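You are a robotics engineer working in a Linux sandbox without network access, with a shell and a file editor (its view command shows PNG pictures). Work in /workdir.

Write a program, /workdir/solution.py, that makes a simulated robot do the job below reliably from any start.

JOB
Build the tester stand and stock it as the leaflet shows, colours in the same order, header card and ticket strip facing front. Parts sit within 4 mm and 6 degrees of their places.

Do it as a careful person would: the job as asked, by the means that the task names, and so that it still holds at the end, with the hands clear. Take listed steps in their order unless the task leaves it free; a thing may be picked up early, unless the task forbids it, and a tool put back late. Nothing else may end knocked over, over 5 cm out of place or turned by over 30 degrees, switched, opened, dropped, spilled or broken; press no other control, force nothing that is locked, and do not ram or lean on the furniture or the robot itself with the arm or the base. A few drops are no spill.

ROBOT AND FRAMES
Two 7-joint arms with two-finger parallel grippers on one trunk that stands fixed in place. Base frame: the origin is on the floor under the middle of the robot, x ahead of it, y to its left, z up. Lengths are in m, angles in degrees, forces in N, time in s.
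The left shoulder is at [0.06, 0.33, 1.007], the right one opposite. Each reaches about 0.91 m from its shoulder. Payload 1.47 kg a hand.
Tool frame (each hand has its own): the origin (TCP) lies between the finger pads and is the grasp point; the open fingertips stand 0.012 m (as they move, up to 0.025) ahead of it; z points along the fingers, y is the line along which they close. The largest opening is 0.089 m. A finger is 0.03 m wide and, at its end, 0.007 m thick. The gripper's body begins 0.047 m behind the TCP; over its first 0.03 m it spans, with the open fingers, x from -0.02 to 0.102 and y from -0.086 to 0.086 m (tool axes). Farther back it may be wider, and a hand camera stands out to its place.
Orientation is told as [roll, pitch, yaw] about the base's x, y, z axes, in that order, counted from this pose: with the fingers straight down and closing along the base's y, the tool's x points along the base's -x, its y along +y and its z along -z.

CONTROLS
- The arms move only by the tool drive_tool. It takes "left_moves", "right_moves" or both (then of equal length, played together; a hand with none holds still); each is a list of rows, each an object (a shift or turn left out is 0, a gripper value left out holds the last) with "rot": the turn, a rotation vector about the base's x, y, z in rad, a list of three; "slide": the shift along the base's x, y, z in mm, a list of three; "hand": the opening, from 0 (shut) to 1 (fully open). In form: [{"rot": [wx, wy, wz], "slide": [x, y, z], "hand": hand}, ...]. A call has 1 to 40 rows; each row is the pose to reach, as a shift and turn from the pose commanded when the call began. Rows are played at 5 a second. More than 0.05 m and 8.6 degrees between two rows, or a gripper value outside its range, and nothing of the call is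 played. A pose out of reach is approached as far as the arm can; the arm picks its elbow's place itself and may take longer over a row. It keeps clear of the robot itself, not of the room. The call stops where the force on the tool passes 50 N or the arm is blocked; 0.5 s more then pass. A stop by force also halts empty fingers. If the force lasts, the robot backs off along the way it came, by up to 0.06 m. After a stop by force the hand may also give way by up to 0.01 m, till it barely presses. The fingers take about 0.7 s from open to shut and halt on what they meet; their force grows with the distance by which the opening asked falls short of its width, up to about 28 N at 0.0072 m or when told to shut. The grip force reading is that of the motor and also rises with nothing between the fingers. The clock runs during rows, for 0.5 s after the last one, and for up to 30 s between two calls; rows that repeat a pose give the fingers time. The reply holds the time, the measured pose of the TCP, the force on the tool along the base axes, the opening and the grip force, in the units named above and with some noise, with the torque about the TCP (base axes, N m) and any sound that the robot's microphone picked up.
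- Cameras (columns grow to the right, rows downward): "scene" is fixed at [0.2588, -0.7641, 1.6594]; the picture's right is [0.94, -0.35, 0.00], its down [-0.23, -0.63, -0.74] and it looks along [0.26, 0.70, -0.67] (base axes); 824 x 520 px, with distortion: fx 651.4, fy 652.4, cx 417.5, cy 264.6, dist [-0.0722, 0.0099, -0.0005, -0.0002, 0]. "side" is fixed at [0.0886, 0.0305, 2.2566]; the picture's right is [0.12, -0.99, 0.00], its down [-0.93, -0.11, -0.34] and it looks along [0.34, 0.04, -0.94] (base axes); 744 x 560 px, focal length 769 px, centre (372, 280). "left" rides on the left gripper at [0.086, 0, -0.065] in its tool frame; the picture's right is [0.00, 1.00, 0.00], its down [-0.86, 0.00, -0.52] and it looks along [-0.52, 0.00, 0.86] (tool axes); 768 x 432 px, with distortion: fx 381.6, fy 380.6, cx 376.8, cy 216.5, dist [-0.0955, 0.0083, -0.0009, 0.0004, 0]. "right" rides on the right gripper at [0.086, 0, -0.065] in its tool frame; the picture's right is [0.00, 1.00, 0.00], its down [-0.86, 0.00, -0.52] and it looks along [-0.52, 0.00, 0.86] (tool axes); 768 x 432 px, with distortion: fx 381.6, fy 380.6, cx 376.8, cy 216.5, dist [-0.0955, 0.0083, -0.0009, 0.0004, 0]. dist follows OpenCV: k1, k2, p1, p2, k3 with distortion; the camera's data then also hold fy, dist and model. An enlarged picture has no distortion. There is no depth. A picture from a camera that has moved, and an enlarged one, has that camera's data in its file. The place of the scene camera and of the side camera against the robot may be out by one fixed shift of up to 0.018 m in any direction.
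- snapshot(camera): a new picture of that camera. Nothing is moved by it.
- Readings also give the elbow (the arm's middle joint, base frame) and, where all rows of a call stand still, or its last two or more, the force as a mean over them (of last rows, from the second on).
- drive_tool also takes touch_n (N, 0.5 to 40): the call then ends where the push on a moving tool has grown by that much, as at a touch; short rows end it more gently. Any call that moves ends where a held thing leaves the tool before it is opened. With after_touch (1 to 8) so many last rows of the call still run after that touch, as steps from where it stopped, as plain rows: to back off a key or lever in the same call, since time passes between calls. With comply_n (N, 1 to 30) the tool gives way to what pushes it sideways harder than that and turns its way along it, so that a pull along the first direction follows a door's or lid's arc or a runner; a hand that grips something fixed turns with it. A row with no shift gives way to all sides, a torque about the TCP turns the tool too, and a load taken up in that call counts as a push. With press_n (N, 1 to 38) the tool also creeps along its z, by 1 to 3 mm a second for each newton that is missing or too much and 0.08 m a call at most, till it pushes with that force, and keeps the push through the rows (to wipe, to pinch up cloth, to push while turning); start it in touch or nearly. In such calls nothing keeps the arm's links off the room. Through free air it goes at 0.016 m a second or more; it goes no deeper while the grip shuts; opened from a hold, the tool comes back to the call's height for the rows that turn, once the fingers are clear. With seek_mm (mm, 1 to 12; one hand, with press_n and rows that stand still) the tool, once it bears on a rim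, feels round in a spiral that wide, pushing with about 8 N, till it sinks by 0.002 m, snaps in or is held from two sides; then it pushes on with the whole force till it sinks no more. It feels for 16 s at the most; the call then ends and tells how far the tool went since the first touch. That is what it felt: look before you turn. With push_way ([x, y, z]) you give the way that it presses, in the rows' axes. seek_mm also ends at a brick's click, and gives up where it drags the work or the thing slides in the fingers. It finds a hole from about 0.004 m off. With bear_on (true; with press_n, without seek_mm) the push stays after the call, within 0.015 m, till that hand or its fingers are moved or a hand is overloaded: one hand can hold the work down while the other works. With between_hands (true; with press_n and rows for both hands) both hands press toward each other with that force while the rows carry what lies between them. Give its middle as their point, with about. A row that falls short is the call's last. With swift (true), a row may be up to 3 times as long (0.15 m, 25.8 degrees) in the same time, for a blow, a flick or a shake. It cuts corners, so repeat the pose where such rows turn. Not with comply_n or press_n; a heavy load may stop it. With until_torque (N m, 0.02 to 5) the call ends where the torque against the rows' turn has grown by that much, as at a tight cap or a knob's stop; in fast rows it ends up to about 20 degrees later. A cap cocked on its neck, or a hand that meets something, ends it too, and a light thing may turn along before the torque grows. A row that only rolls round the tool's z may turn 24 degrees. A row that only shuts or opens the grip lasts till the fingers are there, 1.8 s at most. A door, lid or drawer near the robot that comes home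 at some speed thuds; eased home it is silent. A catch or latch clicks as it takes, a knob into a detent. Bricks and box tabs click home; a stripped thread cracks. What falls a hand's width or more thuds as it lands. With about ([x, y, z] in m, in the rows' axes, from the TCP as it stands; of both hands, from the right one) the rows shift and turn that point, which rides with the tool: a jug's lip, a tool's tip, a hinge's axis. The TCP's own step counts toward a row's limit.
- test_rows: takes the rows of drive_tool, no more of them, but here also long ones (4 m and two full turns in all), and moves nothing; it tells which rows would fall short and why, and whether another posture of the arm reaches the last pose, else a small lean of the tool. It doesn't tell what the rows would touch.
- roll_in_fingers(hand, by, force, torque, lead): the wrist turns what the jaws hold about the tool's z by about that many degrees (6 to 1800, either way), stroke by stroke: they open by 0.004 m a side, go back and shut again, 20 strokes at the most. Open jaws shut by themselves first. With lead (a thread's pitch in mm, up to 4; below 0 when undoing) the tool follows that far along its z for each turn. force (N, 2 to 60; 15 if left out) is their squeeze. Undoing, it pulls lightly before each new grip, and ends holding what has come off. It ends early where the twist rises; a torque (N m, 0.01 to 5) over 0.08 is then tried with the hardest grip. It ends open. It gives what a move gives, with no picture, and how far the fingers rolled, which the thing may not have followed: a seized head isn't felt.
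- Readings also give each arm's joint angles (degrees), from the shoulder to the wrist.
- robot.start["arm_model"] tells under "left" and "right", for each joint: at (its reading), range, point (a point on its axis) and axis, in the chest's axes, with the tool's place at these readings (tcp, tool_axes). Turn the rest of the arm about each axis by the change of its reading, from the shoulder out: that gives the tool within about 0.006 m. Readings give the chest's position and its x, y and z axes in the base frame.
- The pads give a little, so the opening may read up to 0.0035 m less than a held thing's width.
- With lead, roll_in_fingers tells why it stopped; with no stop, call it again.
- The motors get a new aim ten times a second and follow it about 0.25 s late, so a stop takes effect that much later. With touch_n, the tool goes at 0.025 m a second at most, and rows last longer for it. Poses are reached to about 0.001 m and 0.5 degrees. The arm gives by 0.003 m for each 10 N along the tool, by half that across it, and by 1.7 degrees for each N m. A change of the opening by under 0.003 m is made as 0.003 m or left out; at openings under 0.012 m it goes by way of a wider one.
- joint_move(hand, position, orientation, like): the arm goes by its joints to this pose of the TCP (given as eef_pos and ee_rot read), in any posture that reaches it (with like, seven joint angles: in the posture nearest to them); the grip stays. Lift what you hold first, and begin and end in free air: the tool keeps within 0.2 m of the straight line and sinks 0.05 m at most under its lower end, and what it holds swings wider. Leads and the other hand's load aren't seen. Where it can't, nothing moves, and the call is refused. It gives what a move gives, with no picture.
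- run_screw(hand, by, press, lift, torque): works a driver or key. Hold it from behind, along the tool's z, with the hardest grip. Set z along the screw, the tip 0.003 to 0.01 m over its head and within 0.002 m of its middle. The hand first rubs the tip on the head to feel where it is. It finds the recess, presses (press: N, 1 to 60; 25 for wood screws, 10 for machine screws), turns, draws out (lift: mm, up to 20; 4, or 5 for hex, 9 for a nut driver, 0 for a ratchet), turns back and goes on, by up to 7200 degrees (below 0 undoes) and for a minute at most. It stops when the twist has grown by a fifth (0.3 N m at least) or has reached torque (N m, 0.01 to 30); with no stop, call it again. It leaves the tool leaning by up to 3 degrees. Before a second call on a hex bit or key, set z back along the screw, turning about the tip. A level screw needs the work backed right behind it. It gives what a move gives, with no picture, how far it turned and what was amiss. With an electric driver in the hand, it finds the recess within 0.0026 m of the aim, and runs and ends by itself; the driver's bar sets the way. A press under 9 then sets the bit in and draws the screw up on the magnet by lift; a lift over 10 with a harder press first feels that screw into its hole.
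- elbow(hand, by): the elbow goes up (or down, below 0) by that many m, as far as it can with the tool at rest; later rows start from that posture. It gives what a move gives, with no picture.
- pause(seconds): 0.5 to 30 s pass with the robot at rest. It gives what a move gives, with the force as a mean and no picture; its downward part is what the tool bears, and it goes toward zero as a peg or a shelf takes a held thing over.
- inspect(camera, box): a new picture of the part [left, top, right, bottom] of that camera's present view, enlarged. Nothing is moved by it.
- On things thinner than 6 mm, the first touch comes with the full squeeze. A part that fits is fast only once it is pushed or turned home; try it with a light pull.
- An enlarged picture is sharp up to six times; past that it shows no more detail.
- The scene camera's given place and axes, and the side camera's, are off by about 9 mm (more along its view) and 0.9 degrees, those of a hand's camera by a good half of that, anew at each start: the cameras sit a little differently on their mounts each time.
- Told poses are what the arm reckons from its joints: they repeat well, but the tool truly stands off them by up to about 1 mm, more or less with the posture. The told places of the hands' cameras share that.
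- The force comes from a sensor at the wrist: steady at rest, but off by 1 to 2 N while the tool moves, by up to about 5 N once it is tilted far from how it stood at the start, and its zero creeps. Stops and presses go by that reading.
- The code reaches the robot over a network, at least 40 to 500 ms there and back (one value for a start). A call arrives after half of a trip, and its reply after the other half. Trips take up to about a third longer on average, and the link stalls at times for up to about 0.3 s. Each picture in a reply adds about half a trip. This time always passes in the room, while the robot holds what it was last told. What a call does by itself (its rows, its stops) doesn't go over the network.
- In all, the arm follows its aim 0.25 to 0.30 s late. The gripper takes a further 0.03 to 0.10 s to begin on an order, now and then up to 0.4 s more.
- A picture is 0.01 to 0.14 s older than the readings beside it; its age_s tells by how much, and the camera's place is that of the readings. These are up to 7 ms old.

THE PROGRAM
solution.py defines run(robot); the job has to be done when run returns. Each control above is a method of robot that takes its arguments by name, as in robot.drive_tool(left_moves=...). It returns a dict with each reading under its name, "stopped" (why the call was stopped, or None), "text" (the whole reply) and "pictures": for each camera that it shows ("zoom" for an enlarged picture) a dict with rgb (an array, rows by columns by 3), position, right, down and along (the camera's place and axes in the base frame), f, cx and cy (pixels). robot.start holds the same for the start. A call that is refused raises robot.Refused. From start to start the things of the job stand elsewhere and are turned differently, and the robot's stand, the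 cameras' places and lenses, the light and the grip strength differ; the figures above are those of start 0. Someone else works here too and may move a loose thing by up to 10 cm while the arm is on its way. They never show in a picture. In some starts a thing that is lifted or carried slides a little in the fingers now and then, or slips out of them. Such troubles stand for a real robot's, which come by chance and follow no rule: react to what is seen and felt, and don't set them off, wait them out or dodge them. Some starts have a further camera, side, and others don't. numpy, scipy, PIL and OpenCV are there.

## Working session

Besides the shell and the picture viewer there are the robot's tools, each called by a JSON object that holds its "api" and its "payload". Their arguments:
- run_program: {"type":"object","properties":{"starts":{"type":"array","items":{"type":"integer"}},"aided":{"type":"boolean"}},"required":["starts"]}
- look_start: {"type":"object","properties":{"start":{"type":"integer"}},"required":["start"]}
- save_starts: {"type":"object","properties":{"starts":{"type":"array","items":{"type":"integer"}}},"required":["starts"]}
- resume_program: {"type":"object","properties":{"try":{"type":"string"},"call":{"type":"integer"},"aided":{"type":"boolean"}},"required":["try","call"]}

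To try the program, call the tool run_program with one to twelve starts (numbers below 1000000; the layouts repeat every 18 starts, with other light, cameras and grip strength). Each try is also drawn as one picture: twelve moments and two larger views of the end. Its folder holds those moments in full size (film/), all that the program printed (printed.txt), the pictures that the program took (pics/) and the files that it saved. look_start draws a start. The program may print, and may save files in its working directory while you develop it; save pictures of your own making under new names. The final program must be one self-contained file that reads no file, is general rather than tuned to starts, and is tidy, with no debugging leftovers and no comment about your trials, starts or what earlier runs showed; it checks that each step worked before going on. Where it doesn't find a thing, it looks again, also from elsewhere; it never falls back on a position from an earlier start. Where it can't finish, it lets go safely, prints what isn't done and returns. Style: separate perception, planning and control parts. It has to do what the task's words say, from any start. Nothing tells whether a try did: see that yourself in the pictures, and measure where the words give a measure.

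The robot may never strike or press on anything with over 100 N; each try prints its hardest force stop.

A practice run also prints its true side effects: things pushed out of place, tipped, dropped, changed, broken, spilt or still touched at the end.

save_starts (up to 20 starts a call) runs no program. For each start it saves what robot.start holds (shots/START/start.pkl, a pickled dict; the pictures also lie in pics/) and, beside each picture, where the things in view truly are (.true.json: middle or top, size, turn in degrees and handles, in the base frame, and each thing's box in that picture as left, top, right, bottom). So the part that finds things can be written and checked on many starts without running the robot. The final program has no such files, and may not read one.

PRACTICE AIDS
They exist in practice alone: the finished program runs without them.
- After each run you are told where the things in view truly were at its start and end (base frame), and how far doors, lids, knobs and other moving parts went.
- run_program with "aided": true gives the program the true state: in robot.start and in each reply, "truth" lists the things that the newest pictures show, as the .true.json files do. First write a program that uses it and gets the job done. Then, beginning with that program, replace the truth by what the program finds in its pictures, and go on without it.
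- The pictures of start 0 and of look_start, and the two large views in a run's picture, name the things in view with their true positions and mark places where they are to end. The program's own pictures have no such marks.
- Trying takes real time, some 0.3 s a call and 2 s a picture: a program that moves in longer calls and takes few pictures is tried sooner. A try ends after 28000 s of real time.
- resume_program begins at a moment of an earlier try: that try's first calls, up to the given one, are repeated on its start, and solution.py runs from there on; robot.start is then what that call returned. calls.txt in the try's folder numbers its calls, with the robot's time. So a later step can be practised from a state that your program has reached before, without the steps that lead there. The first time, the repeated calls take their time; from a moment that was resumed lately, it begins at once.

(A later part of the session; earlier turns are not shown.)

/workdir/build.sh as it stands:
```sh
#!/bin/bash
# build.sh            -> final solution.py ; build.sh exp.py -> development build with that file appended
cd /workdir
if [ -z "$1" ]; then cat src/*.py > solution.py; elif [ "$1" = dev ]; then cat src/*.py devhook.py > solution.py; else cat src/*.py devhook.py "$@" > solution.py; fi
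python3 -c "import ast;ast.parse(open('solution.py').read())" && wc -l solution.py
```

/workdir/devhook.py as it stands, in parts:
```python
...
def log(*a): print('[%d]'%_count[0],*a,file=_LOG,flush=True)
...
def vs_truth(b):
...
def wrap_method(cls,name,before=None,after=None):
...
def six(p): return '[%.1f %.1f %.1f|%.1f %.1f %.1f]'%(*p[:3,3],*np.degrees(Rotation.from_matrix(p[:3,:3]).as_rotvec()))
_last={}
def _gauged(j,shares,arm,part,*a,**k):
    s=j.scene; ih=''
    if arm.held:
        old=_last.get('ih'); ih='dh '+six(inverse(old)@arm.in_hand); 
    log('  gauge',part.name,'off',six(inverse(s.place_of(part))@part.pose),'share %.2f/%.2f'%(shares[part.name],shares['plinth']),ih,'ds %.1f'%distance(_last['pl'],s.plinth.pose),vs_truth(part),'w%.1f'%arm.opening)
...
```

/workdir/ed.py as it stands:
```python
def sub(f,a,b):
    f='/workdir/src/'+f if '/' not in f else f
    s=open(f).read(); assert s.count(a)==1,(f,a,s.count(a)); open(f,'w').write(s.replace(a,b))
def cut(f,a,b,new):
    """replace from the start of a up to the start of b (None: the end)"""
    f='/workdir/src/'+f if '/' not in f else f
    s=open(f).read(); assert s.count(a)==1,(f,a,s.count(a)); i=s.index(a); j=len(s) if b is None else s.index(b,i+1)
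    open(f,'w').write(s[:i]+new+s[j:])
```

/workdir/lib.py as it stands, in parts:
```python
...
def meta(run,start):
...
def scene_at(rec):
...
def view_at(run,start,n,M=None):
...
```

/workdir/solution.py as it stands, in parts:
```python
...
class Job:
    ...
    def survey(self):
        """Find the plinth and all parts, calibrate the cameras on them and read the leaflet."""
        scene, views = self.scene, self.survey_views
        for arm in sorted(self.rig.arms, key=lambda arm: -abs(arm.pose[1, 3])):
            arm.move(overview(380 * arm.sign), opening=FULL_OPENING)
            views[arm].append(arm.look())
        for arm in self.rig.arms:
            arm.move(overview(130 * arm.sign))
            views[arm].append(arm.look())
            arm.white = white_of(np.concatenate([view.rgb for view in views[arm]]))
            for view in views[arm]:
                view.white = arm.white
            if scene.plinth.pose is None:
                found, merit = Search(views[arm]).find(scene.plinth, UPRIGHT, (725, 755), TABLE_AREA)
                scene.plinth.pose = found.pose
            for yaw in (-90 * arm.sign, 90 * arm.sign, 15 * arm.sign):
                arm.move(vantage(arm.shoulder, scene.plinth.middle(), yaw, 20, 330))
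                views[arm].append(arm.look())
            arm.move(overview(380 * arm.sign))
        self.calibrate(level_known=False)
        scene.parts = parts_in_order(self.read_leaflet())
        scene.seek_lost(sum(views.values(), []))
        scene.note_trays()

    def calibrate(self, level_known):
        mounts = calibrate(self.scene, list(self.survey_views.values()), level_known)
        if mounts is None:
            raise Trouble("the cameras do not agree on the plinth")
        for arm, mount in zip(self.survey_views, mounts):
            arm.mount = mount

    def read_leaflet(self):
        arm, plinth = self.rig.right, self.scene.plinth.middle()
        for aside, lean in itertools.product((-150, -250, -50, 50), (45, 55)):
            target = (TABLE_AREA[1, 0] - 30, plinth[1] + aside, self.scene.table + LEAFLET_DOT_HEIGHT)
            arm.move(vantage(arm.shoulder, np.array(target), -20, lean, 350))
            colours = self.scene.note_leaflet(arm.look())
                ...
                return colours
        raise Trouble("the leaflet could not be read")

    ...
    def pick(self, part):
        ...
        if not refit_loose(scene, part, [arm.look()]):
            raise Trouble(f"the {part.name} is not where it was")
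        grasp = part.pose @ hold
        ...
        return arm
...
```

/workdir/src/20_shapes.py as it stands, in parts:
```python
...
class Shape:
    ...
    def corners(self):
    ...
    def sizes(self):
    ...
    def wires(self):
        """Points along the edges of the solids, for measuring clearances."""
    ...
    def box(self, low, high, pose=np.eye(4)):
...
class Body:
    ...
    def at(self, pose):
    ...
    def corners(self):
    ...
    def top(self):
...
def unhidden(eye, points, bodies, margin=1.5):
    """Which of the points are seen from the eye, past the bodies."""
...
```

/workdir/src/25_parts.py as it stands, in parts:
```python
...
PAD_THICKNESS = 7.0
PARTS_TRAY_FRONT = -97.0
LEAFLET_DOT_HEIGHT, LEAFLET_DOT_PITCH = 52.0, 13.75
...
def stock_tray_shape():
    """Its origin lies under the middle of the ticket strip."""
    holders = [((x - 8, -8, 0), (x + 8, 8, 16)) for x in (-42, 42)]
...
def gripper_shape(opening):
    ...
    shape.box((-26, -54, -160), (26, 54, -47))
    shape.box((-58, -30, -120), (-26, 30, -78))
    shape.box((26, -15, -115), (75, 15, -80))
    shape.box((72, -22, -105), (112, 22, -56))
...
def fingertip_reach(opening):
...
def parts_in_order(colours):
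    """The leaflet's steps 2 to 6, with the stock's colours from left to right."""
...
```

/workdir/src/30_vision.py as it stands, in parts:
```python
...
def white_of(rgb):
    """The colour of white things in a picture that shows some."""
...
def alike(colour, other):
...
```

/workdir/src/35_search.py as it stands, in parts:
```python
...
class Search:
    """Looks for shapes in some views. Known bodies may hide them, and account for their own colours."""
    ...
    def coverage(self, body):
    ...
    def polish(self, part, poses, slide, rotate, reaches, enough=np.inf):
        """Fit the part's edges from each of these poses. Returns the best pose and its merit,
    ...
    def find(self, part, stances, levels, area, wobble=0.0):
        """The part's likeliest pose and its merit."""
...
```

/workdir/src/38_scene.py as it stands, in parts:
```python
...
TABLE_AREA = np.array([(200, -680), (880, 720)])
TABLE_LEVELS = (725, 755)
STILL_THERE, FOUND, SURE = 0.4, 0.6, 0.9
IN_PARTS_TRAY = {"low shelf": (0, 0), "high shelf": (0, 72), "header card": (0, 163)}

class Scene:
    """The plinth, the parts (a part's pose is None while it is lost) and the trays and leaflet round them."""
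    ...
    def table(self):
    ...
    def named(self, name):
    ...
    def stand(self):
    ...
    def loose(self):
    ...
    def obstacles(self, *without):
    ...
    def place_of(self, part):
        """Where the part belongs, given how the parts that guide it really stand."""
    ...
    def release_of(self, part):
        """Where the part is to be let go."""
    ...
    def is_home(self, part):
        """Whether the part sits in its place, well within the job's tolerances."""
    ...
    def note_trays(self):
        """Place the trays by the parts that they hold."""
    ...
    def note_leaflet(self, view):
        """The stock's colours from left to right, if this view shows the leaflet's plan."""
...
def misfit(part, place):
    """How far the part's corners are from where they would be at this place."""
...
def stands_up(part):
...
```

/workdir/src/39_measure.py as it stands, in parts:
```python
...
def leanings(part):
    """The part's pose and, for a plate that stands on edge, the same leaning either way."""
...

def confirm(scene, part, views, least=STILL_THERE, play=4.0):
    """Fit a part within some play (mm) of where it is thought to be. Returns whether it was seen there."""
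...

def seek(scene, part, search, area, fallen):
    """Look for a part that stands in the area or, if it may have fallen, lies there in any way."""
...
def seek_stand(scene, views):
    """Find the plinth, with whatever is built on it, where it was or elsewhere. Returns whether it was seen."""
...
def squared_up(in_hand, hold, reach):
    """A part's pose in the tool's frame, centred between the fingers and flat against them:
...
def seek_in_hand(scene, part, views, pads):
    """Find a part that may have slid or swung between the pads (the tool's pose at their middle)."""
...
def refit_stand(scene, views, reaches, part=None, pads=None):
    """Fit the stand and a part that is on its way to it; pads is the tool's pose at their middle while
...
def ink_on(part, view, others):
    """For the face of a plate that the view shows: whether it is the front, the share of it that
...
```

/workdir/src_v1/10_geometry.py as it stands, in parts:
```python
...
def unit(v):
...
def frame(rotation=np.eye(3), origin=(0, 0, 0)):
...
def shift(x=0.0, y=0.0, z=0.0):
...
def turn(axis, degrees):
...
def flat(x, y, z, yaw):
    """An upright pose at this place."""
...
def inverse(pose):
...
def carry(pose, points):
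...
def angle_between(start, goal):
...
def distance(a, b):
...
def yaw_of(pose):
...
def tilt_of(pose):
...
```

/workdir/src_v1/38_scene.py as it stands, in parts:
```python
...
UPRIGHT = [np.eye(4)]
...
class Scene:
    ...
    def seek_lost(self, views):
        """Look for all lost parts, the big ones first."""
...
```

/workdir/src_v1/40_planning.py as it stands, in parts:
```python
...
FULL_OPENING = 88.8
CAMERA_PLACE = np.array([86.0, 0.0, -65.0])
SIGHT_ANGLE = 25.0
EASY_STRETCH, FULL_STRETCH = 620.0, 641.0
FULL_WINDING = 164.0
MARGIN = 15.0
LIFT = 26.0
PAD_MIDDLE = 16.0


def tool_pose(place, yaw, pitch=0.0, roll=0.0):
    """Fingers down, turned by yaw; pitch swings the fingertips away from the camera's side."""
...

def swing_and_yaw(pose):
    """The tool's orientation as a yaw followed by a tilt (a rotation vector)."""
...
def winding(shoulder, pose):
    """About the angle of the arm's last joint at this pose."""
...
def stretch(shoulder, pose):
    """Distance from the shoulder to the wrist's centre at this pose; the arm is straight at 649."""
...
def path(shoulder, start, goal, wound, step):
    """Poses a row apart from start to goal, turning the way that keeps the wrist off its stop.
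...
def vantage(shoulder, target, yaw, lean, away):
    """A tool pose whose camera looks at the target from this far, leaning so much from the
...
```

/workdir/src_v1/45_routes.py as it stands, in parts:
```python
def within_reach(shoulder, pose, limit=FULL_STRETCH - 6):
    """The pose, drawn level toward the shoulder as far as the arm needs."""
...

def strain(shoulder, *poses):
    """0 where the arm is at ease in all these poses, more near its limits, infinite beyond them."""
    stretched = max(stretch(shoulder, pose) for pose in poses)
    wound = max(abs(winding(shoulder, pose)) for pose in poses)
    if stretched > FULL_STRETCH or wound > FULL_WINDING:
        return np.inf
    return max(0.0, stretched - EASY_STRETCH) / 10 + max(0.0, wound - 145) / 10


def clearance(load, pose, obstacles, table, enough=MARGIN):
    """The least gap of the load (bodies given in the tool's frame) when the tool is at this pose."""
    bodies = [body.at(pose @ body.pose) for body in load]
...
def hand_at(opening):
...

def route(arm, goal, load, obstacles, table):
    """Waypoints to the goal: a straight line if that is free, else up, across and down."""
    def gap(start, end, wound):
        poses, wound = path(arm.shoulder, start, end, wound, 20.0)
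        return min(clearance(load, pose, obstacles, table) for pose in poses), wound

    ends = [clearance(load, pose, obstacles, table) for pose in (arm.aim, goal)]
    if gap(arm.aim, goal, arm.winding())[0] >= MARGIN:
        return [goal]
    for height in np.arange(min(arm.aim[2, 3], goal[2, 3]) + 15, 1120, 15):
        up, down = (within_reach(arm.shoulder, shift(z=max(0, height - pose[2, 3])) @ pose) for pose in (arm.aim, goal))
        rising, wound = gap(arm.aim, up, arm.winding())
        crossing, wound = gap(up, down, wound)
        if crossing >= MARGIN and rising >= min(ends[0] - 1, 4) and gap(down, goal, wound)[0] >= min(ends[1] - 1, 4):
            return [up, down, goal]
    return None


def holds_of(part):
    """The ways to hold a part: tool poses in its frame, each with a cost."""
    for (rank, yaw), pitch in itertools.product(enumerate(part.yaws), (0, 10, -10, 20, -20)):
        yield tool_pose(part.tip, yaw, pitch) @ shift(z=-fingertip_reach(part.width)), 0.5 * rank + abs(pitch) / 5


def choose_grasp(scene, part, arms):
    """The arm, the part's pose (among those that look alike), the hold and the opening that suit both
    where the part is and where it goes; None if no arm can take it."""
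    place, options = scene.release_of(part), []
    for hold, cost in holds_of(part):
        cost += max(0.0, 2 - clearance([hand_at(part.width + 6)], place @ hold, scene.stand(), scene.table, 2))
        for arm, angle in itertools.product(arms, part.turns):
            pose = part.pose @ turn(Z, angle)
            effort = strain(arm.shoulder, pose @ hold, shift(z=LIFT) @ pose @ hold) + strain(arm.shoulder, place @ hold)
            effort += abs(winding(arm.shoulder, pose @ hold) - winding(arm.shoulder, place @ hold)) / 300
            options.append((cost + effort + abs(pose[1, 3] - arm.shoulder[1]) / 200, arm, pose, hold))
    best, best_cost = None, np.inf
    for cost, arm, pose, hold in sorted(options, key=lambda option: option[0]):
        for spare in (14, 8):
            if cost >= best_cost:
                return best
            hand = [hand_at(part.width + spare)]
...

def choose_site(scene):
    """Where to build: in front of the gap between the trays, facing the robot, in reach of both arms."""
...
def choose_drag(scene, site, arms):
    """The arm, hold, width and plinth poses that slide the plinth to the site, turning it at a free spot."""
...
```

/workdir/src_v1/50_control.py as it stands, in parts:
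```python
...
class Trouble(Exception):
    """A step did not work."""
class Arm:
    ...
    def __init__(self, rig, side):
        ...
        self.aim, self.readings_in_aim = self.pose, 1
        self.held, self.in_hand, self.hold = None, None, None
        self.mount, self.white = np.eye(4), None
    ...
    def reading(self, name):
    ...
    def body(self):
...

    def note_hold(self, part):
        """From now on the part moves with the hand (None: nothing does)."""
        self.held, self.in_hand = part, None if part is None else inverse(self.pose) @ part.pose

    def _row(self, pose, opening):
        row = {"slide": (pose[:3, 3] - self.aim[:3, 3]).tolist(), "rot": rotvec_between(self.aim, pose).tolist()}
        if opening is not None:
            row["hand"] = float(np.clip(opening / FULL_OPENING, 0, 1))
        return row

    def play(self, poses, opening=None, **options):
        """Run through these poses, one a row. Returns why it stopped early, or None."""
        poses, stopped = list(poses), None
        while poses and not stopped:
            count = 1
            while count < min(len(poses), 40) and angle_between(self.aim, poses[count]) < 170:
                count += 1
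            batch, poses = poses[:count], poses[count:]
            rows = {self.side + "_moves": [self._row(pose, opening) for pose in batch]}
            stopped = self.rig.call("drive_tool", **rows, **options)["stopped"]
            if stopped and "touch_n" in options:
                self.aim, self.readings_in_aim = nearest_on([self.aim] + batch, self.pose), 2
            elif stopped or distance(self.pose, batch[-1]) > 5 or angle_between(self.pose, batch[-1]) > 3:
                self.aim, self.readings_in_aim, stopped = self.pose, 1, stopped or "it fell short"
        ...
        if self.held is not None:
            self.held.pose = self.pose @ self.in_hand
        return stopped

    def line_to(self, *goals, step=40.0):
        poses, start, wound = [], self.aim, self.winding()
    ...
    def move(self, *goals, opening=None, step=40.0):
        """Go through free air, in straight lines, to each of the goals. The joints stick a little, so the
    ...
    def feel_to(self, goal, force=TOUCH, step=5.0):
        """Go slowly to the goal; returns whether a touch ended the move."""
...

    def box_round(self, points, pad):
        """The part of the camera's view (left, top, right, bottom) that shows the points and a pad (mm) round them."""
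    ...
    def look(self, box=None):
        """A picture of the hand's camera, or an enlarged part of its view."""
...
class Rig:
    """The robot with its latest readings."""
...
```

```bash
cd /workdir && python3 - <<'EOF'
from ed import *
sub('40_planning.py','LIFT = 26.0\n','LIFT = 26.0\nCRUISE = 105.0\n')
sub('40_planning.py','def swing_and_yaw','''def hold_of(grip):
    """The tool's pose in the part's frame."""
    return tool_pose(grip.tip, grip.yaw, grip.pitch) @ shift(z=-fingertip_reach(grip.width))


def raised(tool, by):
    """The tool's pose moved up within the plane of its fingers."""
    closing = tool[:3, 1]
    return shift(*by * unit(Z - closing[2] * closing)) @ tool


def swing_and_yaw''')
sub('25_parts.py','''    shape.box((-58, -30, -120), (-26, 30, -78))
''','''    shape.box((-48, -48, -290), (48, 48, -160))
    shape.box((-58, -30, -120), (-26, 30, -78))
''')
cut('45_routes.py','def strain','def clearance','''def strain(shoulder, *poses):
    """0 where the arm is at ease in all these poses, more near its limits, infinite beyond them."""
    stretched = max(stretch(shoulder, pose) for pose in poses)
    wound = max(abs(winding(shoulder, pose)) for pose in poses)
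    folded = min(np.linalg.norm((pose[:3, 3] - 247 * pose[:3, 2] - shoulder)[:2]) for pose in poses)
    if stretched > FULL_STRETCH or wound > FULL_WINDING or folded < 140:
        return np.inf
    return max(0.0, stretched - EASY_STRETCH) / 10 + max(0.0, wound - 145) / 10


''')
cut('45_routes.py','def route','def choose_site','''def route(arm, goal, load, obstacles, table):
    """Waypoints to the goal: a straight line if that is free, else up, across and down. Far moves
    pass above the height of the stock, in case some of it has been moved."""
    def gap(start, end, wound, floor=table):
        poses, wound = path(arm.shoulder, start, end, wound, 20.0)
        return min(clearance(load, pose, obstacles, floor) for pose in poses), wound

    floor = table + (CRUISE - MARGIN) * (np.linalg.norm((goal - arm.aim)[:2, 3]) > 50)
    ends = [clearance(load, pose, obstacles, table) for pose in (arm.aim, goal)]
    if gap(arm.aim, goal, arm.winding(), floor)[0] >= MARGIN:
        return [goal]
    for height in np.arange(min(arm.aim[2, 3], goal[2, 3]) + 15, 1150, 15):
        up, down = (within_reach(arm.shoulder, shift(z=max(0, height - pose[2, 3])) @ pose) for pose in (arm.aim, goal))
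        crossing, wound = gap(up, down, path(arm.shoulder, arm.aim, up, arm.winding(), 20.0)[1], floor)
        if (crossing >= MARGIN and gap(arm.aim, up, arm.winding())[0] >= min(ends[0] - 4, 4)
                and gap(down, goal, wound)[0] >= min(ends[1] - 1, 4)):
            return [up, down, goal]
    return None


def vantages(scene, arm, target, lean, away):
    """The poses from which the arm's camera can look at the target, in their order round it."""
    poses = [vantage(arm.shoulder, target, yaw, lean, away) for yaw in range(0, 360, 15)]
    poses = [pose for pose in poses if strain(arm.shoulder, pose) < 1
             and clearance([hand_at(FULL_OPENING)], pose, scene.obstacles(), scene.table, 40) >= 40]
    return sorted(poses, key=lambda pose: winding(arm.shoulder, pose))


@dataclass
class Grasp:
    """Which arm takes a part how; pose is the part's, among those that look alike."""

    arm: object
    pose: np.ndarray
    grip: Grip
    opening: float = 0.0


def roomiest(scene, part, options):
    """Of these (cost, grasp), the one that is best when the room for the open fingers counts too."""
    best, best_cost = None, np.inf
    for cost, grasp in sorted(options, key=lambda option: option[0]):
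        tool = grasp.pose @ hold_of(grasp.grip)
        for spare in (14, 8):
            if cost >= best_cost:
                return best
            opening = min(grasp.grip.width + spare, FULL_OPENING)
            hand = [hand_at(opening)]
            below = clearance([hand_at(grasp.grip.width)], tool, [], scene.table, 1)
            gap = min(clearance(hand, raised(tool, up), scene.obstacles(part), -np.inf, 8) for up in (0, 20, 45))
            total = cost + (8 - gap) / 2 + (14 - spare) / 4
            if min(gap, below) > 0.3 and total < best_cost:
                best, best_cost = Grasp(grasp.arm, grasp.pose, grasp.grip, opening), total
    return best


def placing_cost(scene, part, grip):
    """A grip's cost, with that of the stand's being in the hand's way."""
    tool = scene.release_of(part) @ hold_of(grip)
    return grip.cost + max(0.0, 2 - clearance([hand_at(grip.width + 6)], tool, scene.stand(), scene.table, 2))


def choose_grasp(scene, part, arms):
    """The grasp that suits both where the part stands and where it goes; None if there is none."""
    options = []
    for grip in part.grips:
        cost, hold = placing_cost(scene, part, grip), hold_of(grip)
        placed = scene.release_of(part) @ hold
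        for arm, angle in itertools.product(arms, part.turns):
            pose = part.pose @ turn(Z, angle)
            effort = strain(arm.shoulder, pose @ hold, raised(pose @ hold, LIFT)) + strain(arm.shoulder, placed)
            effort += abs(winding(arm.shoulder, pose @ hold) - winding(arm.shoulder, placed)) / 300
            options.append((cost + effort + abs(pose[1, 3] - arm.shoulder[1]) / 200, Grasp(arm, pose, grip)))
    return roomiest(scene, part, options)


def choose_post(scene, watcher, part, place, tool):
    """A pose from which the free hand's camera sees a part at this place, with the other hand at this pose."""
    low = part.shape.wires[part.shape.wires[:, 2] < 15]
    points = carry(place, low[::max(1, len(low) // 60)])
    blockers = scene.obstacles(part) + [hand_at(20).at(tool)]
    sight = unit(place[:3, 3] - carry(tool, CAMERA_PLACE))
    posts = [(watcher.aim, 0.15)] + [(vantage(watcher.shoulder, place[:3, 3], -watcher.sign * yaw, lean, 420), 0.0)
                                     for yaw in range(60, 136, 15) for lean in (45, 57)]

    def merit(post, bonus):
        eye = carry(post, CAMERA_PLACE)
        view = unit(place[:3, 3] - eye)
        centred = view @ post[:3, :3] @ turn(Y, -SIGHT_ANGLE)[:3, 2] > np.cos(np.radians(15))
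        apart = watcher.sign * (post[1, 3] - place[1, 3]) > 170
        if not centred or not apart or clearance([hand_at(FULL_OPENING)], post, blockers, scene.table, 50) < 50:
            return -np.inf
        return (unhidden(eye, points, blockers).mean() + np.linalg.norm(np.cross(view, sight)) + bonus
                - 0.1 * strain(watcher.shoulder, post))

    return max(posts, key=lambda post: merit(*post))[0]


def choose_spot(scene, arm):
    """The tool's pose that stands its part on the nearest free spot of the table; None if there is none."""
    part = arm.held
    load = [hand_at(arm.opening + 14), part.at(arm.in_hand)]
    spots_by_way = sorted(itertools.product(range(290, 640, 35), range(-480, 481, 40)), key=lambda xy: np.linalg.norm(xy - part.pose[:2, 3]))
    for (x, y), angle in itertools.product(spots_by_way, (0, 45, -45, 90, -90)):
        tool = flat(x, y, scene.table, yaw_of(part.pose) + angle) @ inverse(arm.in_hand)
        if strain(arm.shoulder, tool) < 1 and clearance(load, tool, scene.obstacles(part), -np.inf, 40) >= 40:
            return tool
    return None


''')
cut('50_control.py','    def note_hold','    def _row','''    def note_hold(self, part):
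        """From now on the part moves with the hand (None: nothing does)."""
        self.held, self.in_hand = part, None if part is None else inverse(self.pose) @ part.pose

    def take(self, body, hold, width):
        """Shut the fingers on a body of this width."""
        self.grip(0)
        if not -3.6 < self.opening - width < 3.0 or self.opening < 1:
            raise Trouble(f"the {body.name} was missed")
        self.note_hold(body)
        self.hold, self.held_width = hold, self.opening

    def let_go(self, spare):
        self.note_hold(None)
        self.grip(self.opening + spare)

    def check_hold(self, stopped=None):
        if self.held is not None and (self.opening < self.held_width - 2 or "left the tool" in (stopped or "")):
            name = self.held.name
            self.note_hold(None)
            raise Trouble(f"the {name} slipped out of the fingers")

''')
sub('50_control.py','self.held, self.in_hand, self.hold = None, None, None','self.held, self.in_hand, self.hold, self.held_width = None, None, None, 0.0')
sub('50_control.py','''            self.held.pose = self.pose @ self.in_hand
        return stopped''','''            self.held.pose = self.pose @ self.in_hand
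        for arm in self.rig.arms:
            arm.check_hold(stopped if arm is self else None)
        return stopped''')
sub('50_control.py','''    def box_round(self''','''    def aim_at(self, points, pad):
        return self.look(self.box_round(points, pad))

    def box_round(self''')
EOF
cat > src/55_moving.py <<'EOF'


def overview(y, x=560):
    """High over the table, with the camera looking about straight down."""
    return tool_pose((x, y, 1080), 180, -40)


class Mover:
    """Moves the arms round everything that is known."""

    def __init__(self, rig, scene):
        self.rig, self.scene = rig, scene

    def travel(self, arm, goal, opening=None):
        load = [hand_at(max(arm.opening, opening or 0))]
        load += [arm.held.at(arm.in_hand)] if arm.held else []
        waypoints = route(arm, goal, load, self.scene.obstacles(arm.held), self.scene.table)
        if waypoints is None:
            raise Trouble(f"there is no free way for the {arm.side} hand")
        if opening is not None and opening > arm.opening + 3 and len(waypoints) > 1:
            arm.move(waypoints.pop(0))
        arm.move(*waypoints, opening=opening)

    def park(self, arm, beyond=0.0):
        """Take the hand out to its own side, well beyond this y."""
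        y = arm.sign * np.clip(arm.sign * beyond + 260, 380, 620)
        if arm.held:
            goal = tool_pose((450, y, 980), swing_and_yaw(arm.aim)[1])
            self.travel(arm, goal if strain(arm.shoulder, goal) < 1 else tool_pose(goal[:3, 3], -90 * arm.sign))
        elif distance(arm.aim, overview(y)) > 5:
            self.travel(arm, overview(y), FULL_OPENING)

    def make_room(self, arm, place):
        """Get the other hand out of the way if it is near this place or beyond it."""
        other = self.rig.other(arm)
        if other.sign * (other.aim[1, 3] - place[1]) < 200:
            self.park(other, place[1])

    def withdraw(self, arm):
        """Lift the hand gently out of whatever it is at."""
        if arm.held is None and 1 < arm.opening < 75 and arm.reading("gripper_force") > 5:
            arm.grip(arm.opening + 10)
        load = [hand_at(arm.opening)] + ([arm.held.at(arm.in_hand)] if arm.held else [])
        for _ in range(4):
            if clearance(load, arm.aim, self.scene.obstacles(arm.held), self.scene.table + 60) >= MARGIN:
                return
            arm.feel_to(within_reach(arm.shoulder, raised(arm.aim, 35), FULL_STRETCH), force=12)


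EOF
cat > src/58_looking.py <<'EOF'
# ======================================================================================
# Looking about
# ======================================================================================

class Lookout:
    """Takes the cameras to where they are needed and keeps the scene up to date."""

    def __init__(self, rig, scene, mover):
        self.rig, self.scene, self.mover = rig, scene, mover
        self.survey_views = {}

    def free_arm(self, place):
        return min((arm for arm in self.rig.arms if arm.held is None), key=lambda arm: -arm.sign * place[1])

    def survey(self):
        """Find the plinth and all parts, calibrate the cameras on them and read the leaflet."""
        scene, arms = self.scene, self.rig.arms
        scene.plinth.pose, scene.parts = None, []
        views = self.survey_views = {arm: [] for arm in arms}
        for arm in sorted(arms, key=lambda arm: -abs(arm.pose[1, 3])):
            arm.move(overview(380 * arm.sign), opening=FULL_OPENING)
            views[arm].append(arm.look())
        for arm in arms:
            arm.move(overview(130 * arm.sign))
            views[arm].append(arm.look())
            arm.white = white_of(np.concatenate([view.rgb for view in views[arm]]))
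            for view in views[arm]:
                view.white = arm.white
            if scene.plinth.pose is None:
                self.find_plinth(arm, views[arm])
            for yaw in (-90 * arm.sign, 90 * arm.sign, 15 * arm.sign):
                arm.move(vantage(arm.shoulder, scene.plinth.middle(), yaw, 20, 330))
                views[arm].append(arm.look())
            arm.move(overview(380 * arm.sign))
        self.calibrate(level_known=False)
        scene.parts = parts_in_order(self.read_leaflet())
        seek_lost(scene, sum(views.values(), []))
        if scene.lost():
            self.search_table()
        if any(scene.named(name).pose is None for name in [*IN_PARTS_TRAY, "ticket strip"]):
            raise Trouble("the trays' parts were not all found")
        scene.note_trays()

    def find_plinth(self, arm, views):
        for pose in (overview(0), overview(130 * arm.sign, 420), overview(-130 * arm.sign), None):
            found, merit = Search(views).find(self.scene.plinth, UPRIGHT, TABLE_LEVELS, TABLE_AREA)
            if merit > FOUND:
                self.scene.plinth.pose = found
                return
            if pose is not None:
                arm.move(pose)
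                views.append(arm.look())
        raise Trouble("the plinth was not found")

    def calibrate(self, level_known):
        mounts = calibrate(self.scene, list(self.survey_views.values()), level_known)
        if mounts is None:
            raise Trouble("the cameras do not agree on the plinth")
        for arm, mount in zip(self.survey_views, mounts):
            arm.mount = mount

    def read_leaflet(self):
        arm, plinth = self.rig.right, self.scene.plinth.middle()
        for aside, lean in itertools.product((-150, -250, -50, 50), (45, 55)):
            target = (TABLE_AREA[1, 0] - 30, plinth[1] + aside, self.scene.table + LEAFLET_DOT_HEIGHT)
            arm.move(vantage(arm.shoulder, np.array(target), -20, lean, 350))
            colours = self.scene.note_leaflet(arm.look())
            if colours:
                self.mover.park(arm)
                return colours
        raise Trouble("the leaflet could not be read")

    def look_round(self, place, away=330):
        """Views of a place from three sides."""
        arm, views = self.free_arm(place), []
        self.mover.make_room(arm, place - (0, 100 * arm.sign, 0))
        poses = vantages(self.scene, arm, np.asarray(place, float), 25, away)
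        for share in (0.1, 0.5, 0.9) if poses else ():
            self.mover.travel(arm, poses[int(share * len(poses))], FULL_OPENING)
            views.append(arm.look())
        return views

    def search_table(self):
        """Look over the whole table for what is lost, and then closely at what turns up."""
        views, lost = [], self.scene.lost()
        for side, places in ((1, (420, 250, 80)), (-1, (-420, -250, -80))):
            arm = self.free_arm((0, side))
            self.mover.make_room(arm, (0, places[-1] if arm.sign == side else places[0]))
            for x, y in [(600, y) for y in places] + [(410, y) for y in places[::-1]]:
                if strain(arm.shoulder, overview(y, x)) < np.inf:
                    self.mover.travel(arm, overview(y, x), FULL_OPENING)
                    views.append(arm.look())
        seek_lost(self.scene, views, fallen=True)
        for part in lost:
            if part.pose is not None:
                self.revise(part.middle())

    def revise(self, place):
        """Look round a place, and find anew whatever is not where it was thought to be."""
        scene, views = self.scene, self.look_round(place)
        held = [arm.held for arm in self.rig.arms]
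        if views and np.linalg.norm(scene.plinth.middle() - place) < 200:
            seek_stand(scene, views)
        for part in scene.loose():
            if views and part not in held and Search(views, scene.obstacles(part)).coverage(part) > 0.8:
                if not confirm(scene, part, views, SURE):
                    part.pose = None
        if views:
            seek_lost(scene, views, np.clip(place[:2] + [[-230], [230]], *TABLE_AREA), fallen=True)

    def find_again(self, body):
        """Look for a thing near where it was last, then closely where it turns up, else everywhere."""
        place = None if body.pose is None else body.middle()
        if place is not None:
            if body not in self.scene.stand():
                body.pose = None
            place[2] = self.scene.table + 30
            self.revise(place)
            if body.pose is not None and np.linalg.norm((body.middle() - place)[:2]) > 70:
                self.revise(body.middle())
        if self.scene.lost():
            self.search_table()

    def read_print(self, part):
        """Turn the pose of a standing plate so that its printed face is its front."""
        scene, middle = self.scene, part.middle()
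        arm = self.free_arm(middle)
        self.mover.make_room(arm, middle)
        points = carry(part.pose, part.shape.skin[part.shape.colour][:, 0])

        def merit(pose):
            eye = carry(pose, CAMERA_PLACE)
            return abs(unit(eye - middle) @ part.pose[:3, 1]) * unhidden(eye, points, scene.obstacles(part)).mean()

        for pose in sorted(vantages(scene, arm, middle, 45, 290), key=merit, reverse=True)[:3]:
            self.mover.travel(arm, pose, FULL_OPENING)
            view = arm.aim_at(part.corners(), 25)
            if not confirm(scene, part, [view]):
                raise Trouble(f"the {part.name} is not where it was")
            front, ink, _ = ink_on(part, view, scene.obstacles(part))
            if not PLAIN < ink < PRINTED:
                part.pose = part.pose if front == (ink >= PRINTED) else part.pose @ turn(Z, 180)
                return
        raise Trouble(f"the print on the {part.name} could not be made out")

    def gauge(self, arm, part, thorough=False):
        """Measure a part against the stand with the cameras of both hands. Returns the share of its edges that match."""
        watcher, scene = self.rig.other(arm), self.scene
        points = np.vstack([part.corners(), carry(scene.place_of(part), part.shape.corners)])
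        views = [arm.look(), watcher.aim_at(points, 45)]
        reaches = (8, 5, 3, 1.5, 1) if thorough else (3, 1.5, 1)
        if arm.held is None:
            return refit_stand(scene, views, reaches, part)[part.name]
        pads = arm.pose @ shift(z=PAD_MIDDLE)
        part.pose = arm.pose @ squared_up(arm.in_hand, arm.hold, PAD_MIDDLE)
        if thorough:
            seek_in_hand(scene, part, views, pads)
        shares = refit_stand(scene, views, reaches, part, pads)
        arm.note_hold(part)
        if not thorough and min(shares[part.name], shares["plinth"]) < 0.45:
            return self.gauge(arm, part, thorough=True)
        if np.mean([shares[body.name] for body in scene.stand()[:6]]) < 0.3:
            raise Trouble("the stand is not where it was")
        return shares[part.name]


EOF
cat > src/60_job.py <<'EOF'
# ======================================================================================
# The job
# ======================================================================================

ATTEMPTS = 6
TRAY_REACH = 690.0


class Job:
    def __init__(self, robot):
        self.rig, self.scene = Rig(robot), Scene()
        self.mover = Mover(self.rig, self.scene)
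        self.lookout = Lookout(self.rig, self.scene, self.mover)
        self.tray_home, self.level_felt = None, False

    # ---- the plinth and the tray ----

    def bring_plinth(self):
        """Slide the plinth to where both hands can work on it, its front toward the robot."""
        scene, plinth = self.scene, self.scene.plinth
        site = choose_site(scene)
        if distance(plinth.pose, site) < 15 and angle_between(plinth.pose, site) < 4 and self.level_felt:
            return
        arm, hold, width, _ = self.plan_drag(site, self.rig.arms)
        self.mover.park(self.rig.other(arm))
        self.mover.travel(arm, within_reach(arm.shoulder, shift(z=70) @ plinth.pose @ hold), width + 14)
        self.expect(arm, plinth)
        arm, hold, width, poses = self.plan_drag(site, [arm])
        self.mover.travel(arm, shift(z=25) @ plinth.pose @ hold)
        arm.feel_to(shift(z=4) @ plinth.pose @ hold)
        self.feel_level(arm, hold)
        arm.move(plinth.pose @ hold)
        arm.take(plinth, hold, width)
        stopped = arm.play([shift(z=scene.table - pose[2, 3]) @ pose @ hold for pose in poses + poses[-1:]])
        arm.let_go(14)
        plinth.pose = flat(*plinth.pose[:2, 3], self.level, yaw_of(plinth.pose))
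        arm.move(shift(z=60) @ arm.aim)
        if stopped or refit_stand(scene, [arm.look()], (8, 4, 2, 1))["plinth"] < 0.4:
            raise Trouble("the plinth did not come along")

    def plan_drag(self, site, arms):
        plan = choose_drag(self.scene, site, arms)
        if plan is None:
            raise Trouble("there is no way to slide the plinth")
        return plan

    def feel_level(self, arm, hold):
        """Touch the floor of the plinth's recess. That gives the table's height, on which the cameras' calibration rests."""
        scene, plinth = self.scene, self.scene.plinth
        touched = self.level_felt or arm.feel_to(shift(z=-8) @ plinth.pose @ hold, force=3, step=1.0)
        surveyed = plinth.pose
        self.expect(arm, plinth)
        if not touched or distance(surveyed, plinth.pose) > 5:
            raise Trouble("the plinth was not felt")
        if not self.level_felt:
            self.level = arm.pose[2, 3] - fingertip_reach(arm.opening) - 12
            self.lookout.calibrate_at(self.level)
            self.level_felt = True

    def draw_tray(self):
        """Bring the parts tray nearer if its last row is out of reach."""
        self.tray_home = self.scene.fixtures["parts tray"].pose if self.tray_home is None else self.tray_home
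        excess = np.linalg.norm((carry(self.tray_home, (0, 163, 0)) - self.rig.left.shoulder)[:2]) - TRAY_REACH
        if excess > 0:
            self.slide_tray(shift(-max(excess, 20)) @ self.tray_home)

    def return_tray(self):
        self.slide_tray(self.tray_home)

    def slide_tray(self, goal):
        """Pinch the parts tray's front rim and slide the tray."""
        scene, arm = self.scene, self.rig.left
        tray = scene.fixtures["parts tray"]
        if distance(tray.pose, goal) < 5:
            return
        cargo = {part: inverse(tray.pose) @ part.pose for part in scene.loose()
                 if np.abs(carry(inverse(tray.pose), part.middle())[:2] - (0, 43)).max() < 137}
        hold = tool_pose((0, PARTS_TRAY_FRONT, 7 + fingertip_reach(3)), 0)
        self.mover.make_room(arm, tray.pose[:3, 3])
        self.mover.travel(arm, shift(z=40) @ tray.pose @ hold, 24)
        if arm.feel_to(tray.pose @ hold):
            raise Trouble("the tray's rim was missed")
        arm.grip(13)
        arm.take(tray, hold, 3)
        try:
            start, way = arm.aim, goal[:3, 3] - tray.pose[:3, 3]
            shares = (1 - np.cos(np.linspace(0, np.pi, 8 + int(np.linalg.norm(way) / 4)))) / 2
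            arm.play([shift(*share * way) @ start for share in shares])
        finally:
            arm.let_go(20)
            tray.pose = flat(*tray.pose[:2, 3], scene.table, yaw_of(tray.pose))
            for part, in_tray in cargo.items():
                part.pose = tray.pose @ in_tray
        arm.move(shift(z=40) @ arm.aim)
        if distance(tray.pose, goal) > 8:
            raise Trouble("the tray did not come along")

    # ---- the parts ----

    def expect(self, arm, body):
        if not confirm(self.scene, body, [arm.look()]):
            raise Trouble(f"the {body.name} is not where it was")

    def post_watcher(self, arm, part, in_hand):
        """Put the free hand where it sees the part go in."""
        watcher, place = self.rig.other(arm), shift(z=part.entry + 4) @ self.scene.release_of(part)
        post = choose_post(self.scene, watcher, part, place, place @ inverse(in_hand))
        if post is not watcher.aim:
            self.mover.travel(watcher, post, FULL_OPENING)

    def pick(self, part):
        """Take a part that stands; returns the arm that holds it."""
        if part.printed:
            self.lookout.read_print(part)
        grasp = choose_grasp(self.scene, part, self.rig.arms)
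        if grasp is None:
            raise Trouble(f"no hand can get at the {part.name}")
        arm, part.pose, hold = grasp.arm, grasp.pose, hold_of(grasp.grip)
        above = part.top() + 35 - carry(part.pose, grasp.grip.tip)[2]
        self.mover.make_room(arm, part.middle())
        self.mover.travel(arm, within_reach(arm.shoulder, raised(part.pose @ hold, above)), grasp.opening)
        if arm.sign * (part.middle() - self.scene.plinth.middle())[1] > 100:
            self.post_watcher(arm, part, inverse(hold))
        self.expect(arm, part)
        tool = part.pose @ hold
        self.mover.travel(arm, within_reach(arm.shoulder, raised(tool, above - 18)))
        if arm.feel_to(raised(tool, 12)) or arm.feel_to(tool, step=3):
            raise Trouble(f"the hand met something at the {part.name}")
        self.expect(arm, part)
        arm.take(part, hold, grasp.grip.width)
        part.pose = arm.pose @ squared_up(arm.in_hand, hold, PAD_MIDDLE)
        arm.note_hold(part)
        arm.move(raised(arm.aim, LIFT), step=6)
        return arm

    def tool_for(self, arm, height):
        """The tool's pose that holds its part this high over where it is to be let go."""
        return shift(z=height) @ self.scene.release_of(arm.held) @ inverse(arm.in_hand)

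    def line_up(self, arm, part):
        """Bring the part just over its guides, coming in anew while the joints stop too far off."""
        for attempt in range(5):
            goal = self.tool_for(arm, part.entry + 1.2)
            arm.move(*[shift(z=2) @ goal @ turn(Z, (-1) ** attempt)] * (attempt > 0), goal, step=3)
            if np.abs(misfit(part, self.scene.release_of(part))[:, :2]).max() < 0.45 + 0.05 * attempt:
                return

    def insert(self, arm, part):
        """Carry the part over the stand and lower it into its guides."""
        scene, ready = self.scene, part.entry + 3
        above = max(body.top() for body in scene.stand()) - scene.release_of(part)[2, 3]
        if self.rig.other(arm).sign * (self.rig.other(arm).aim - scene.release_of(part))[1, 3] < 170:
            self.mover.make_room(arm, scene.release_of(part)[:3, 3])
        self.mover.travel(arm, self.tool_for(arm, above + 25))
        self.post_watcher(arm, part, arm.in_hand)
        self.lookout.gauge(arm, part, thorough=True)
        arm.move(self.tool_for(arm, above + 10))
        blocked = arm.feel_to(self.tool_for(arm, ready))
        for attempt in range(6):
            if blocked:
                arm.move(shift(z=max(3, ready - misfit(part, scene.release_of(part))[:, 2].min())) @ arm.aim, step=4)
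            self.lookout.gauge(arm, part, thorough=blocked and attempt % 2 == 0)
            if blocked and arm.feel_to(self.tool_for(arm, ready)):
                continue
            self.line_up(arm, part)
            arm.feel_to(self.tool_for(arm, 0.2), step=1.5)
            blocked = np.abs(misfit(part, scene.release_of(part))).max() > 2.5
            if not blocked:
                return
        raise Trouble(f"the {part.name} did not go in")

    def right_up(self, arm, part):
        """A plate that was let go leaning to the front wedges in its slot. Nudged upright, it drops home."""
        face = -(part.shape.sizes[1] + arm.opening) / 2 - PAD_THICKNESS
        end = self.scene.place_of(part) @ shift(0, face, 4.5) @ arm.hold
        start = shift(*-11 * self.scene.plinth.pose[:3, 1]) @ end
        arm.move(shift(z=25) @ start, step=8)
        if not arm.feel_to(start):
            arm.feel_to(end, force=2.5, step=1.5)
        arm.move(start, shift(z=30) @ start, step=6)

    def seat(self, arm, part):
        self.insert(arm, part)
        arm.let_go(8)
        part.pose = self.scene.place_of(part)
        arm.move(shift(z=part.top() + 20 - carry(arm.aim, fingertip_reach(arm.opening) * Z)[2]) @ arm.aim, step=8)
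        if part.poise is not None:
            self.right_up(arm, part)
        if self.lookout.gauge(arm, part) < 0.4 or not self.scene.is_home(part):
            raise Trouble(f"the {part.name} is not seen in its place")
        self.scene.built.append(part)

    def install(self, part):
        arm = next((arm for arm in self.rig.arms if arm.held is part), None)
        if arm is None:
            if part.pose is None:
                raise Trouble(f"the {part.name} was not found")
            if self.scene.is_home(part):
                self.scene.built.append(part)
                return
            if not stands_up(part):
                raise Trouble(f"the {part.name} lies")
            arm = self.pick(part)
        self.seat(arm, part)

    def set_down(self, arm):
        """Stand what the hand holds on a free spot of the table."""
        tool = choose_spot(self.scene, arm)
        if tool is None:
            raise Trouble(f"there is no room to put down the {arm.held.name}")
        self.mover.make_room(arm, tool[:3, 3])
        self.mover.travel(arm, shift(z=35) @ tool)
        arm.feel_to(shift(z=-6) @ tool, force=3, step=2)
        arm.let_go(14)
        self.mover.withdraw(arm)

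    # ---- the whole ----

    def persist(self, step, subject=None):
        """Do a step; after trouble, get clear, look again at what it deals with and try anew.
        Returns whether it was done."""
        for attempt in range(ATTEMPTS):
            try:
                if attempt:
                    self.recover(subject, attempt)
                step()
                return True
            except Trouble as trouble:
                print(f"Trouble: {trouble}.")
        return False

    def recover(self, subject, attempt):
        if self.scene.plinth.pose is None:
            return
        for arm in self.rig.arms:
            if arm.held is not None and arm.held not in self.scene.parts:
                arm.let_go(14)
            self.mover.withdraw(arm)
        holder = next((arm for arm in self.rig.arms if arm.held is not None), None)
        if holder is not None:
            self.lookout.find_again(self.scene.plinth)
            if attempt % 2 == 0:
                self.set_down(holder)
        elif subject is not None:
            self.lookout.find_again(subject)

    def build(self):
        """Returns what is not done."""
        scene = self.scene
        if not self.persist(self.lookout.survey) or not self.persist(self.bring_plinth, scene.plinth):
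            return ["the whole stand"]
        for part in scene.parts:
            if not self.persist(lambda: self.install(part), part):
                break
            if part.name == "riser":
                self.persist(self.draw_tray)
        self.persist(self.return_tray)
        for arm in self.rig.arms:
            self.mover.park(arm)
        return [part.name for part in scene.parts if part not in scene.built]


def run(robot):
    undone = Job(robot).build()
    print("Not done: " + ", ".join(undone) + "." if undone else "The stand is built and stocked.")
EOF
python3 - <<'EOF'
from ed import *
sub('58_looking.py','''    def read_leaflet''','''    def calibrate_at(self, level):
        """Calibrate again now that the table's height is known. The plinth may have been moved since the survey."""
        scene = self.scene
        now, scene.plinth.pose = scene.plinth.pose, self.surveyed
        scene.plinth.pose = shift(z=level - scene.table) @ scene.plinth.pose
        self.calibrate(level_known=True)
        scene.plinth.pose = flat(*now[:2, 3], level, yaw_of(now))

    def read_leaflet''')
sub('58_looking.py','''        scene.parts = parts_in_order(self.read_leaflet())
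''','''        self.surveyed = scene.plinth.pose
        scene.parts = parts_in_order(self.read_leaflet())
''')
sub('58_looking.py','self.survey_views = {}\n','self.survey_views, self.surveyed = {}, None\n')
sub('38_scene.py','IN_PARTS_TRAY =','PLAIN, PRINTED = 0.01, 0.03\nIN_PARTS_TRAY =')
EOF
```

```text
(no output)
```

```bash
cd /workdir && python3 - <<'EOF'
from ed import *
cut('39_measure.py','def confirm','def seek(','''def confirm(scene, part, views, least=STILL_THERE):
    """Fit a part, or the plinth, close to where it is thought to be. Returns whether it was seen there."""
    rise, tip = (0, 0) if part is scene.plinth else (0.3 if len(views) == 1 else 1.5, 0.7)
    search = Search(views, scene.obstacles(part))
    pose, merit = search.polish(part, leanings(part), (4, 4, rise), (tip, tip, 3), (6, 3, 1.5), enough=1.1)
    if merit > least:
        part.pose = pose
    return merit > least


''')
s=open('src/60_job.py').read()
s=s.replace('self.tray_home, self.level_felt = None, False','self.tray_home, self.level = None, None')
s=s.replace('and self.level_felt:','and self.level is not None:').replace('touched = self.level_felt or','touched = self.level is not None or')
s=s.replace('if not self.level_felt:','if self.level is None:').replace('            self.level_felt = True\n','')
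open('src/60_job.py','w').write(s)
cut('/workdir/devhook.py','def _gauged','_Tinit=','''def _gauged(L,share,arm,part,*a,**k):
    s=L.scene; ih=''
    if arm.held: ih='dh '+six(inverse(_last['ih'])@arm.in_hand)
    log('  gauge'+'*'*bool(k.get('thorough')),part.name,'off',six(inverse(s.place_of(part))@part.pose),'share %.2f/%.2f'%(share,_last['sh']['plinth']),ih,'ds %.1f'%distance(_last['pl'],s.plinth.pose),vs_truth(part),'w%.1f'%arm.opening)
def _pre(L,arm,*a,**k): _last['ih']=arm.in_hand; _last['pl']=L.scene.plinth.pose
wrap_method(Lookout,'gauge',_pre,_gauged)
wrap_method(Job,'pick',lambda j,p,*a,**k:log('PICK',p.name,None if p.pose is None else p.pose[:3,3].round(1),'t',j.rig.readings['t']))
wrap_method(Job,'seat',lambda j,a,p,*r,**k:log('SEAT',p.name,a.side,'w%.1f'%a.opening,'hand',six(a.in_hand)))
wrap_method(Job,'recover',lambda j,s,n:log('RECOVER',s and s.name,n))
wrap_method(Job,'set_down',lambda j,a:log('SETDOWN',a.held.name))
wrap_method(Lookout,'revise',lambda L,p:log('  revise',np.round(p)))
wrap_method(Lookout,'search_table',lambda L:log('  search_table',[p.name for p in L.scene.lost()]))
wrap_method(Lookout,'calibrate',None,lambda j,r,*a,**k:log('calibrated',[six(a.mount) for a in j.rig.arms],'table %.2f'%j.scene.table))
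wrap_method(Lookout,'survey',None,lambda j,r:log('survey',[(p.name,None) for p in j.scene.parts if p.pose is None]))
wrap_method(Arm,'feel_to',None,lambda a,r,g,*x,**k:r and log('  touch',a.side,'short by',(a.pose[:3,3]-g[:3,3]).round(2),a.reading('wrist_force')))
wrap_method(Job,'line_up',None,lambda j,r,a,p:log('  lined',six(inverse(j.scene.place_of(p))@p.pose)))
wrap_method(Search,'polish',None,lambda s,r,*a,**k:_last.__setitem__('merit',r[1]))
wrap_method(Search,'find',None,lambda s,r,p,st,lv,*a,**k:_last.setdefault('finds',[]).append('%.2f'%r[1]))
def wrap_function(name,after,before=None):
    f=globals()[name]
    def g(*a,**k):
        b=before(*a,**k) if before else None
        r=f(*a,**k); after(r,b,*a,**k); return r
    globals()[name]=g
wrap_function('confirm',lambda r,old,s,p,v,*a,**k:(len(v)==1 or not r) and log('  confirm',p.name,r,'m%.2f'%_last['merit'],six(inverse(old)@p.pose),vs_truth(p)),lambda s,p,*a,**k:p.pose)
wrap_function('seek',lambda r,b,s,p,se,ar,fallen:(fallen or p.pose is None) and log('  seek',p.name,_last['finds'],None if p.pose is None else '%s tilt %.0f yaw %.0f'%(p.middle().round(),tilt_of(p.pose),yaw_of(p.pose)),vs_truth(p)),lambda *a:_last.__setitem__('finds',[]))
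wrap_function('seek_stand',lambda r,old,s,v:log('  stand',r,six(inverse(old)@s.plinth.pose),vs_truth(s.plinth)),lambda s,v:s.plinth.pose)
wrap_function('refit_stand',lambda r,b,*a,**k:_last.__setitem__('sh',r))
wrap_function('ink_on',lambda r,b,p,*a:log('  ink',p.name,r))
''')
EOF
cat > t16.py <<'EOF'
from lib import *
import time
for st in (3,5):
    M=meta(18,st); pics=[r['n'] for r in M if 'k' in r and r['n']<29]
    V=[view_at(18,st,n,M) for n in pics]
    rec=[r for r in M if r['n']==40][0]; sc=scene_at(rec)
    for v in V: v.pose=v.told@rec['state']['mount'][v.side]; v.white=rec['state']['white'][v.side]
    V=V[:10]
    sc.plinth.pose=[r for r in M if r['n']==30][0]['state']['poses']['plinth']
    old={p.name:p.pose for p in sc.parts}
    for p in sc.parts: p.pose=None
    sc.fixtures={'leaflet':sc.fixtures['leaflet']}
    f=Search.find; ms=[]
    def g(self,*a,**k):
        r=f(self,*a,**k); ms.append(round(r[1],2)); return r
    Search.find=g
    t=time.time(); seek_lost(sc,V); print('time',time.time()-t,ms); Search.find=f
    print([None if p.pose is None else round(float(np.linalg.norm(p.middle()-carry(old[p.name],p.shape.middle))),1) for p in sc.parts])
for st,n,name in((3,214,'green bottle'),(8,220,'green bottle'),(5,73,'right side'),(7,31,'plinth')):
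    v=view_at(18,st,n); sc=scene_at(v.rec); part=sc.plinth if name=='plinth' else sc.named(name)
    t=time.time(); p,m=Search([v],sc.obstacles(part)).polish(part,leanings(part),(4,4,.3),(.7,.7,3),(6,3,1.5),1.1); print(name,m,tilt_of(p),time.time()-t)
for n,name in((393,'ticket strip'),(403,'ticket strip'),(415,'header card'),(426,'header card')):
    v=view_at(18,6,n); sc=scene_at([r for r in meta(18,6) if r['n']==n+1][0]); print(name,ink_on(sc.named(name),v,sc.obstacles(sc.named(name))))
EOF
python3 t16.py 2>&1 | sed 's/np.float64//g'; ./build.sh dev
```

```text
time 15.911616325378418 [(0.89), (0.84), (1.32), (1.42), (1.1), (1.08), (0.94), (0.99), (0.88), (0.92), (0.99), (1.03), (1.17), (1.13), (1.05), (0.73), (1.22)]
[0.1, 132.1, 132.1, 367.3, 0.0, 0.0, 0.7, 0.1, 0.0, 0.0, 0.1, 0.3, 0.4, 0.0, 0.3, 0.0, 0.2]
time 16.244802474975586 [(0.82), (1.33), (1.33), (1.32), (1.17), (1.1), (0.85), (0.88), (0.88), (1.15), (0.98), (1.0), (1.12), (1.09), (1.19), (0.83), (1.21)]
[0.2, 0.0, 0.0, 0.0, 0.0, 0.0, 0.1, 0.1, 0.0, 0.0, 0.0, 0.2, 0.0, 0.3, 0.2, 0.2, 0.0]
green bottle 0.6399677562402325 0.6567162595394455 0.18880534172058105
green bottle 0.615611859415689 0.4298327066543041 0.1313767433166504
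right side 0.7328814190716466 4.963876627033168 0.23557758331298828
plinth 0.9936896927209584 0.15901032452354372 0.13685107231140137
ticket strip (np.True_, (0.06138392857142857), (0.6085700757575757))
ticket strip (np.True_, (0.17857142857142858), (0.678739161849711))
header card (np.True_, (0.24290062350403357), (0.48822764598540147))
header card (np.True_, (0.23504478916320734), (0.5354497815579105))
2207 solution.py
```

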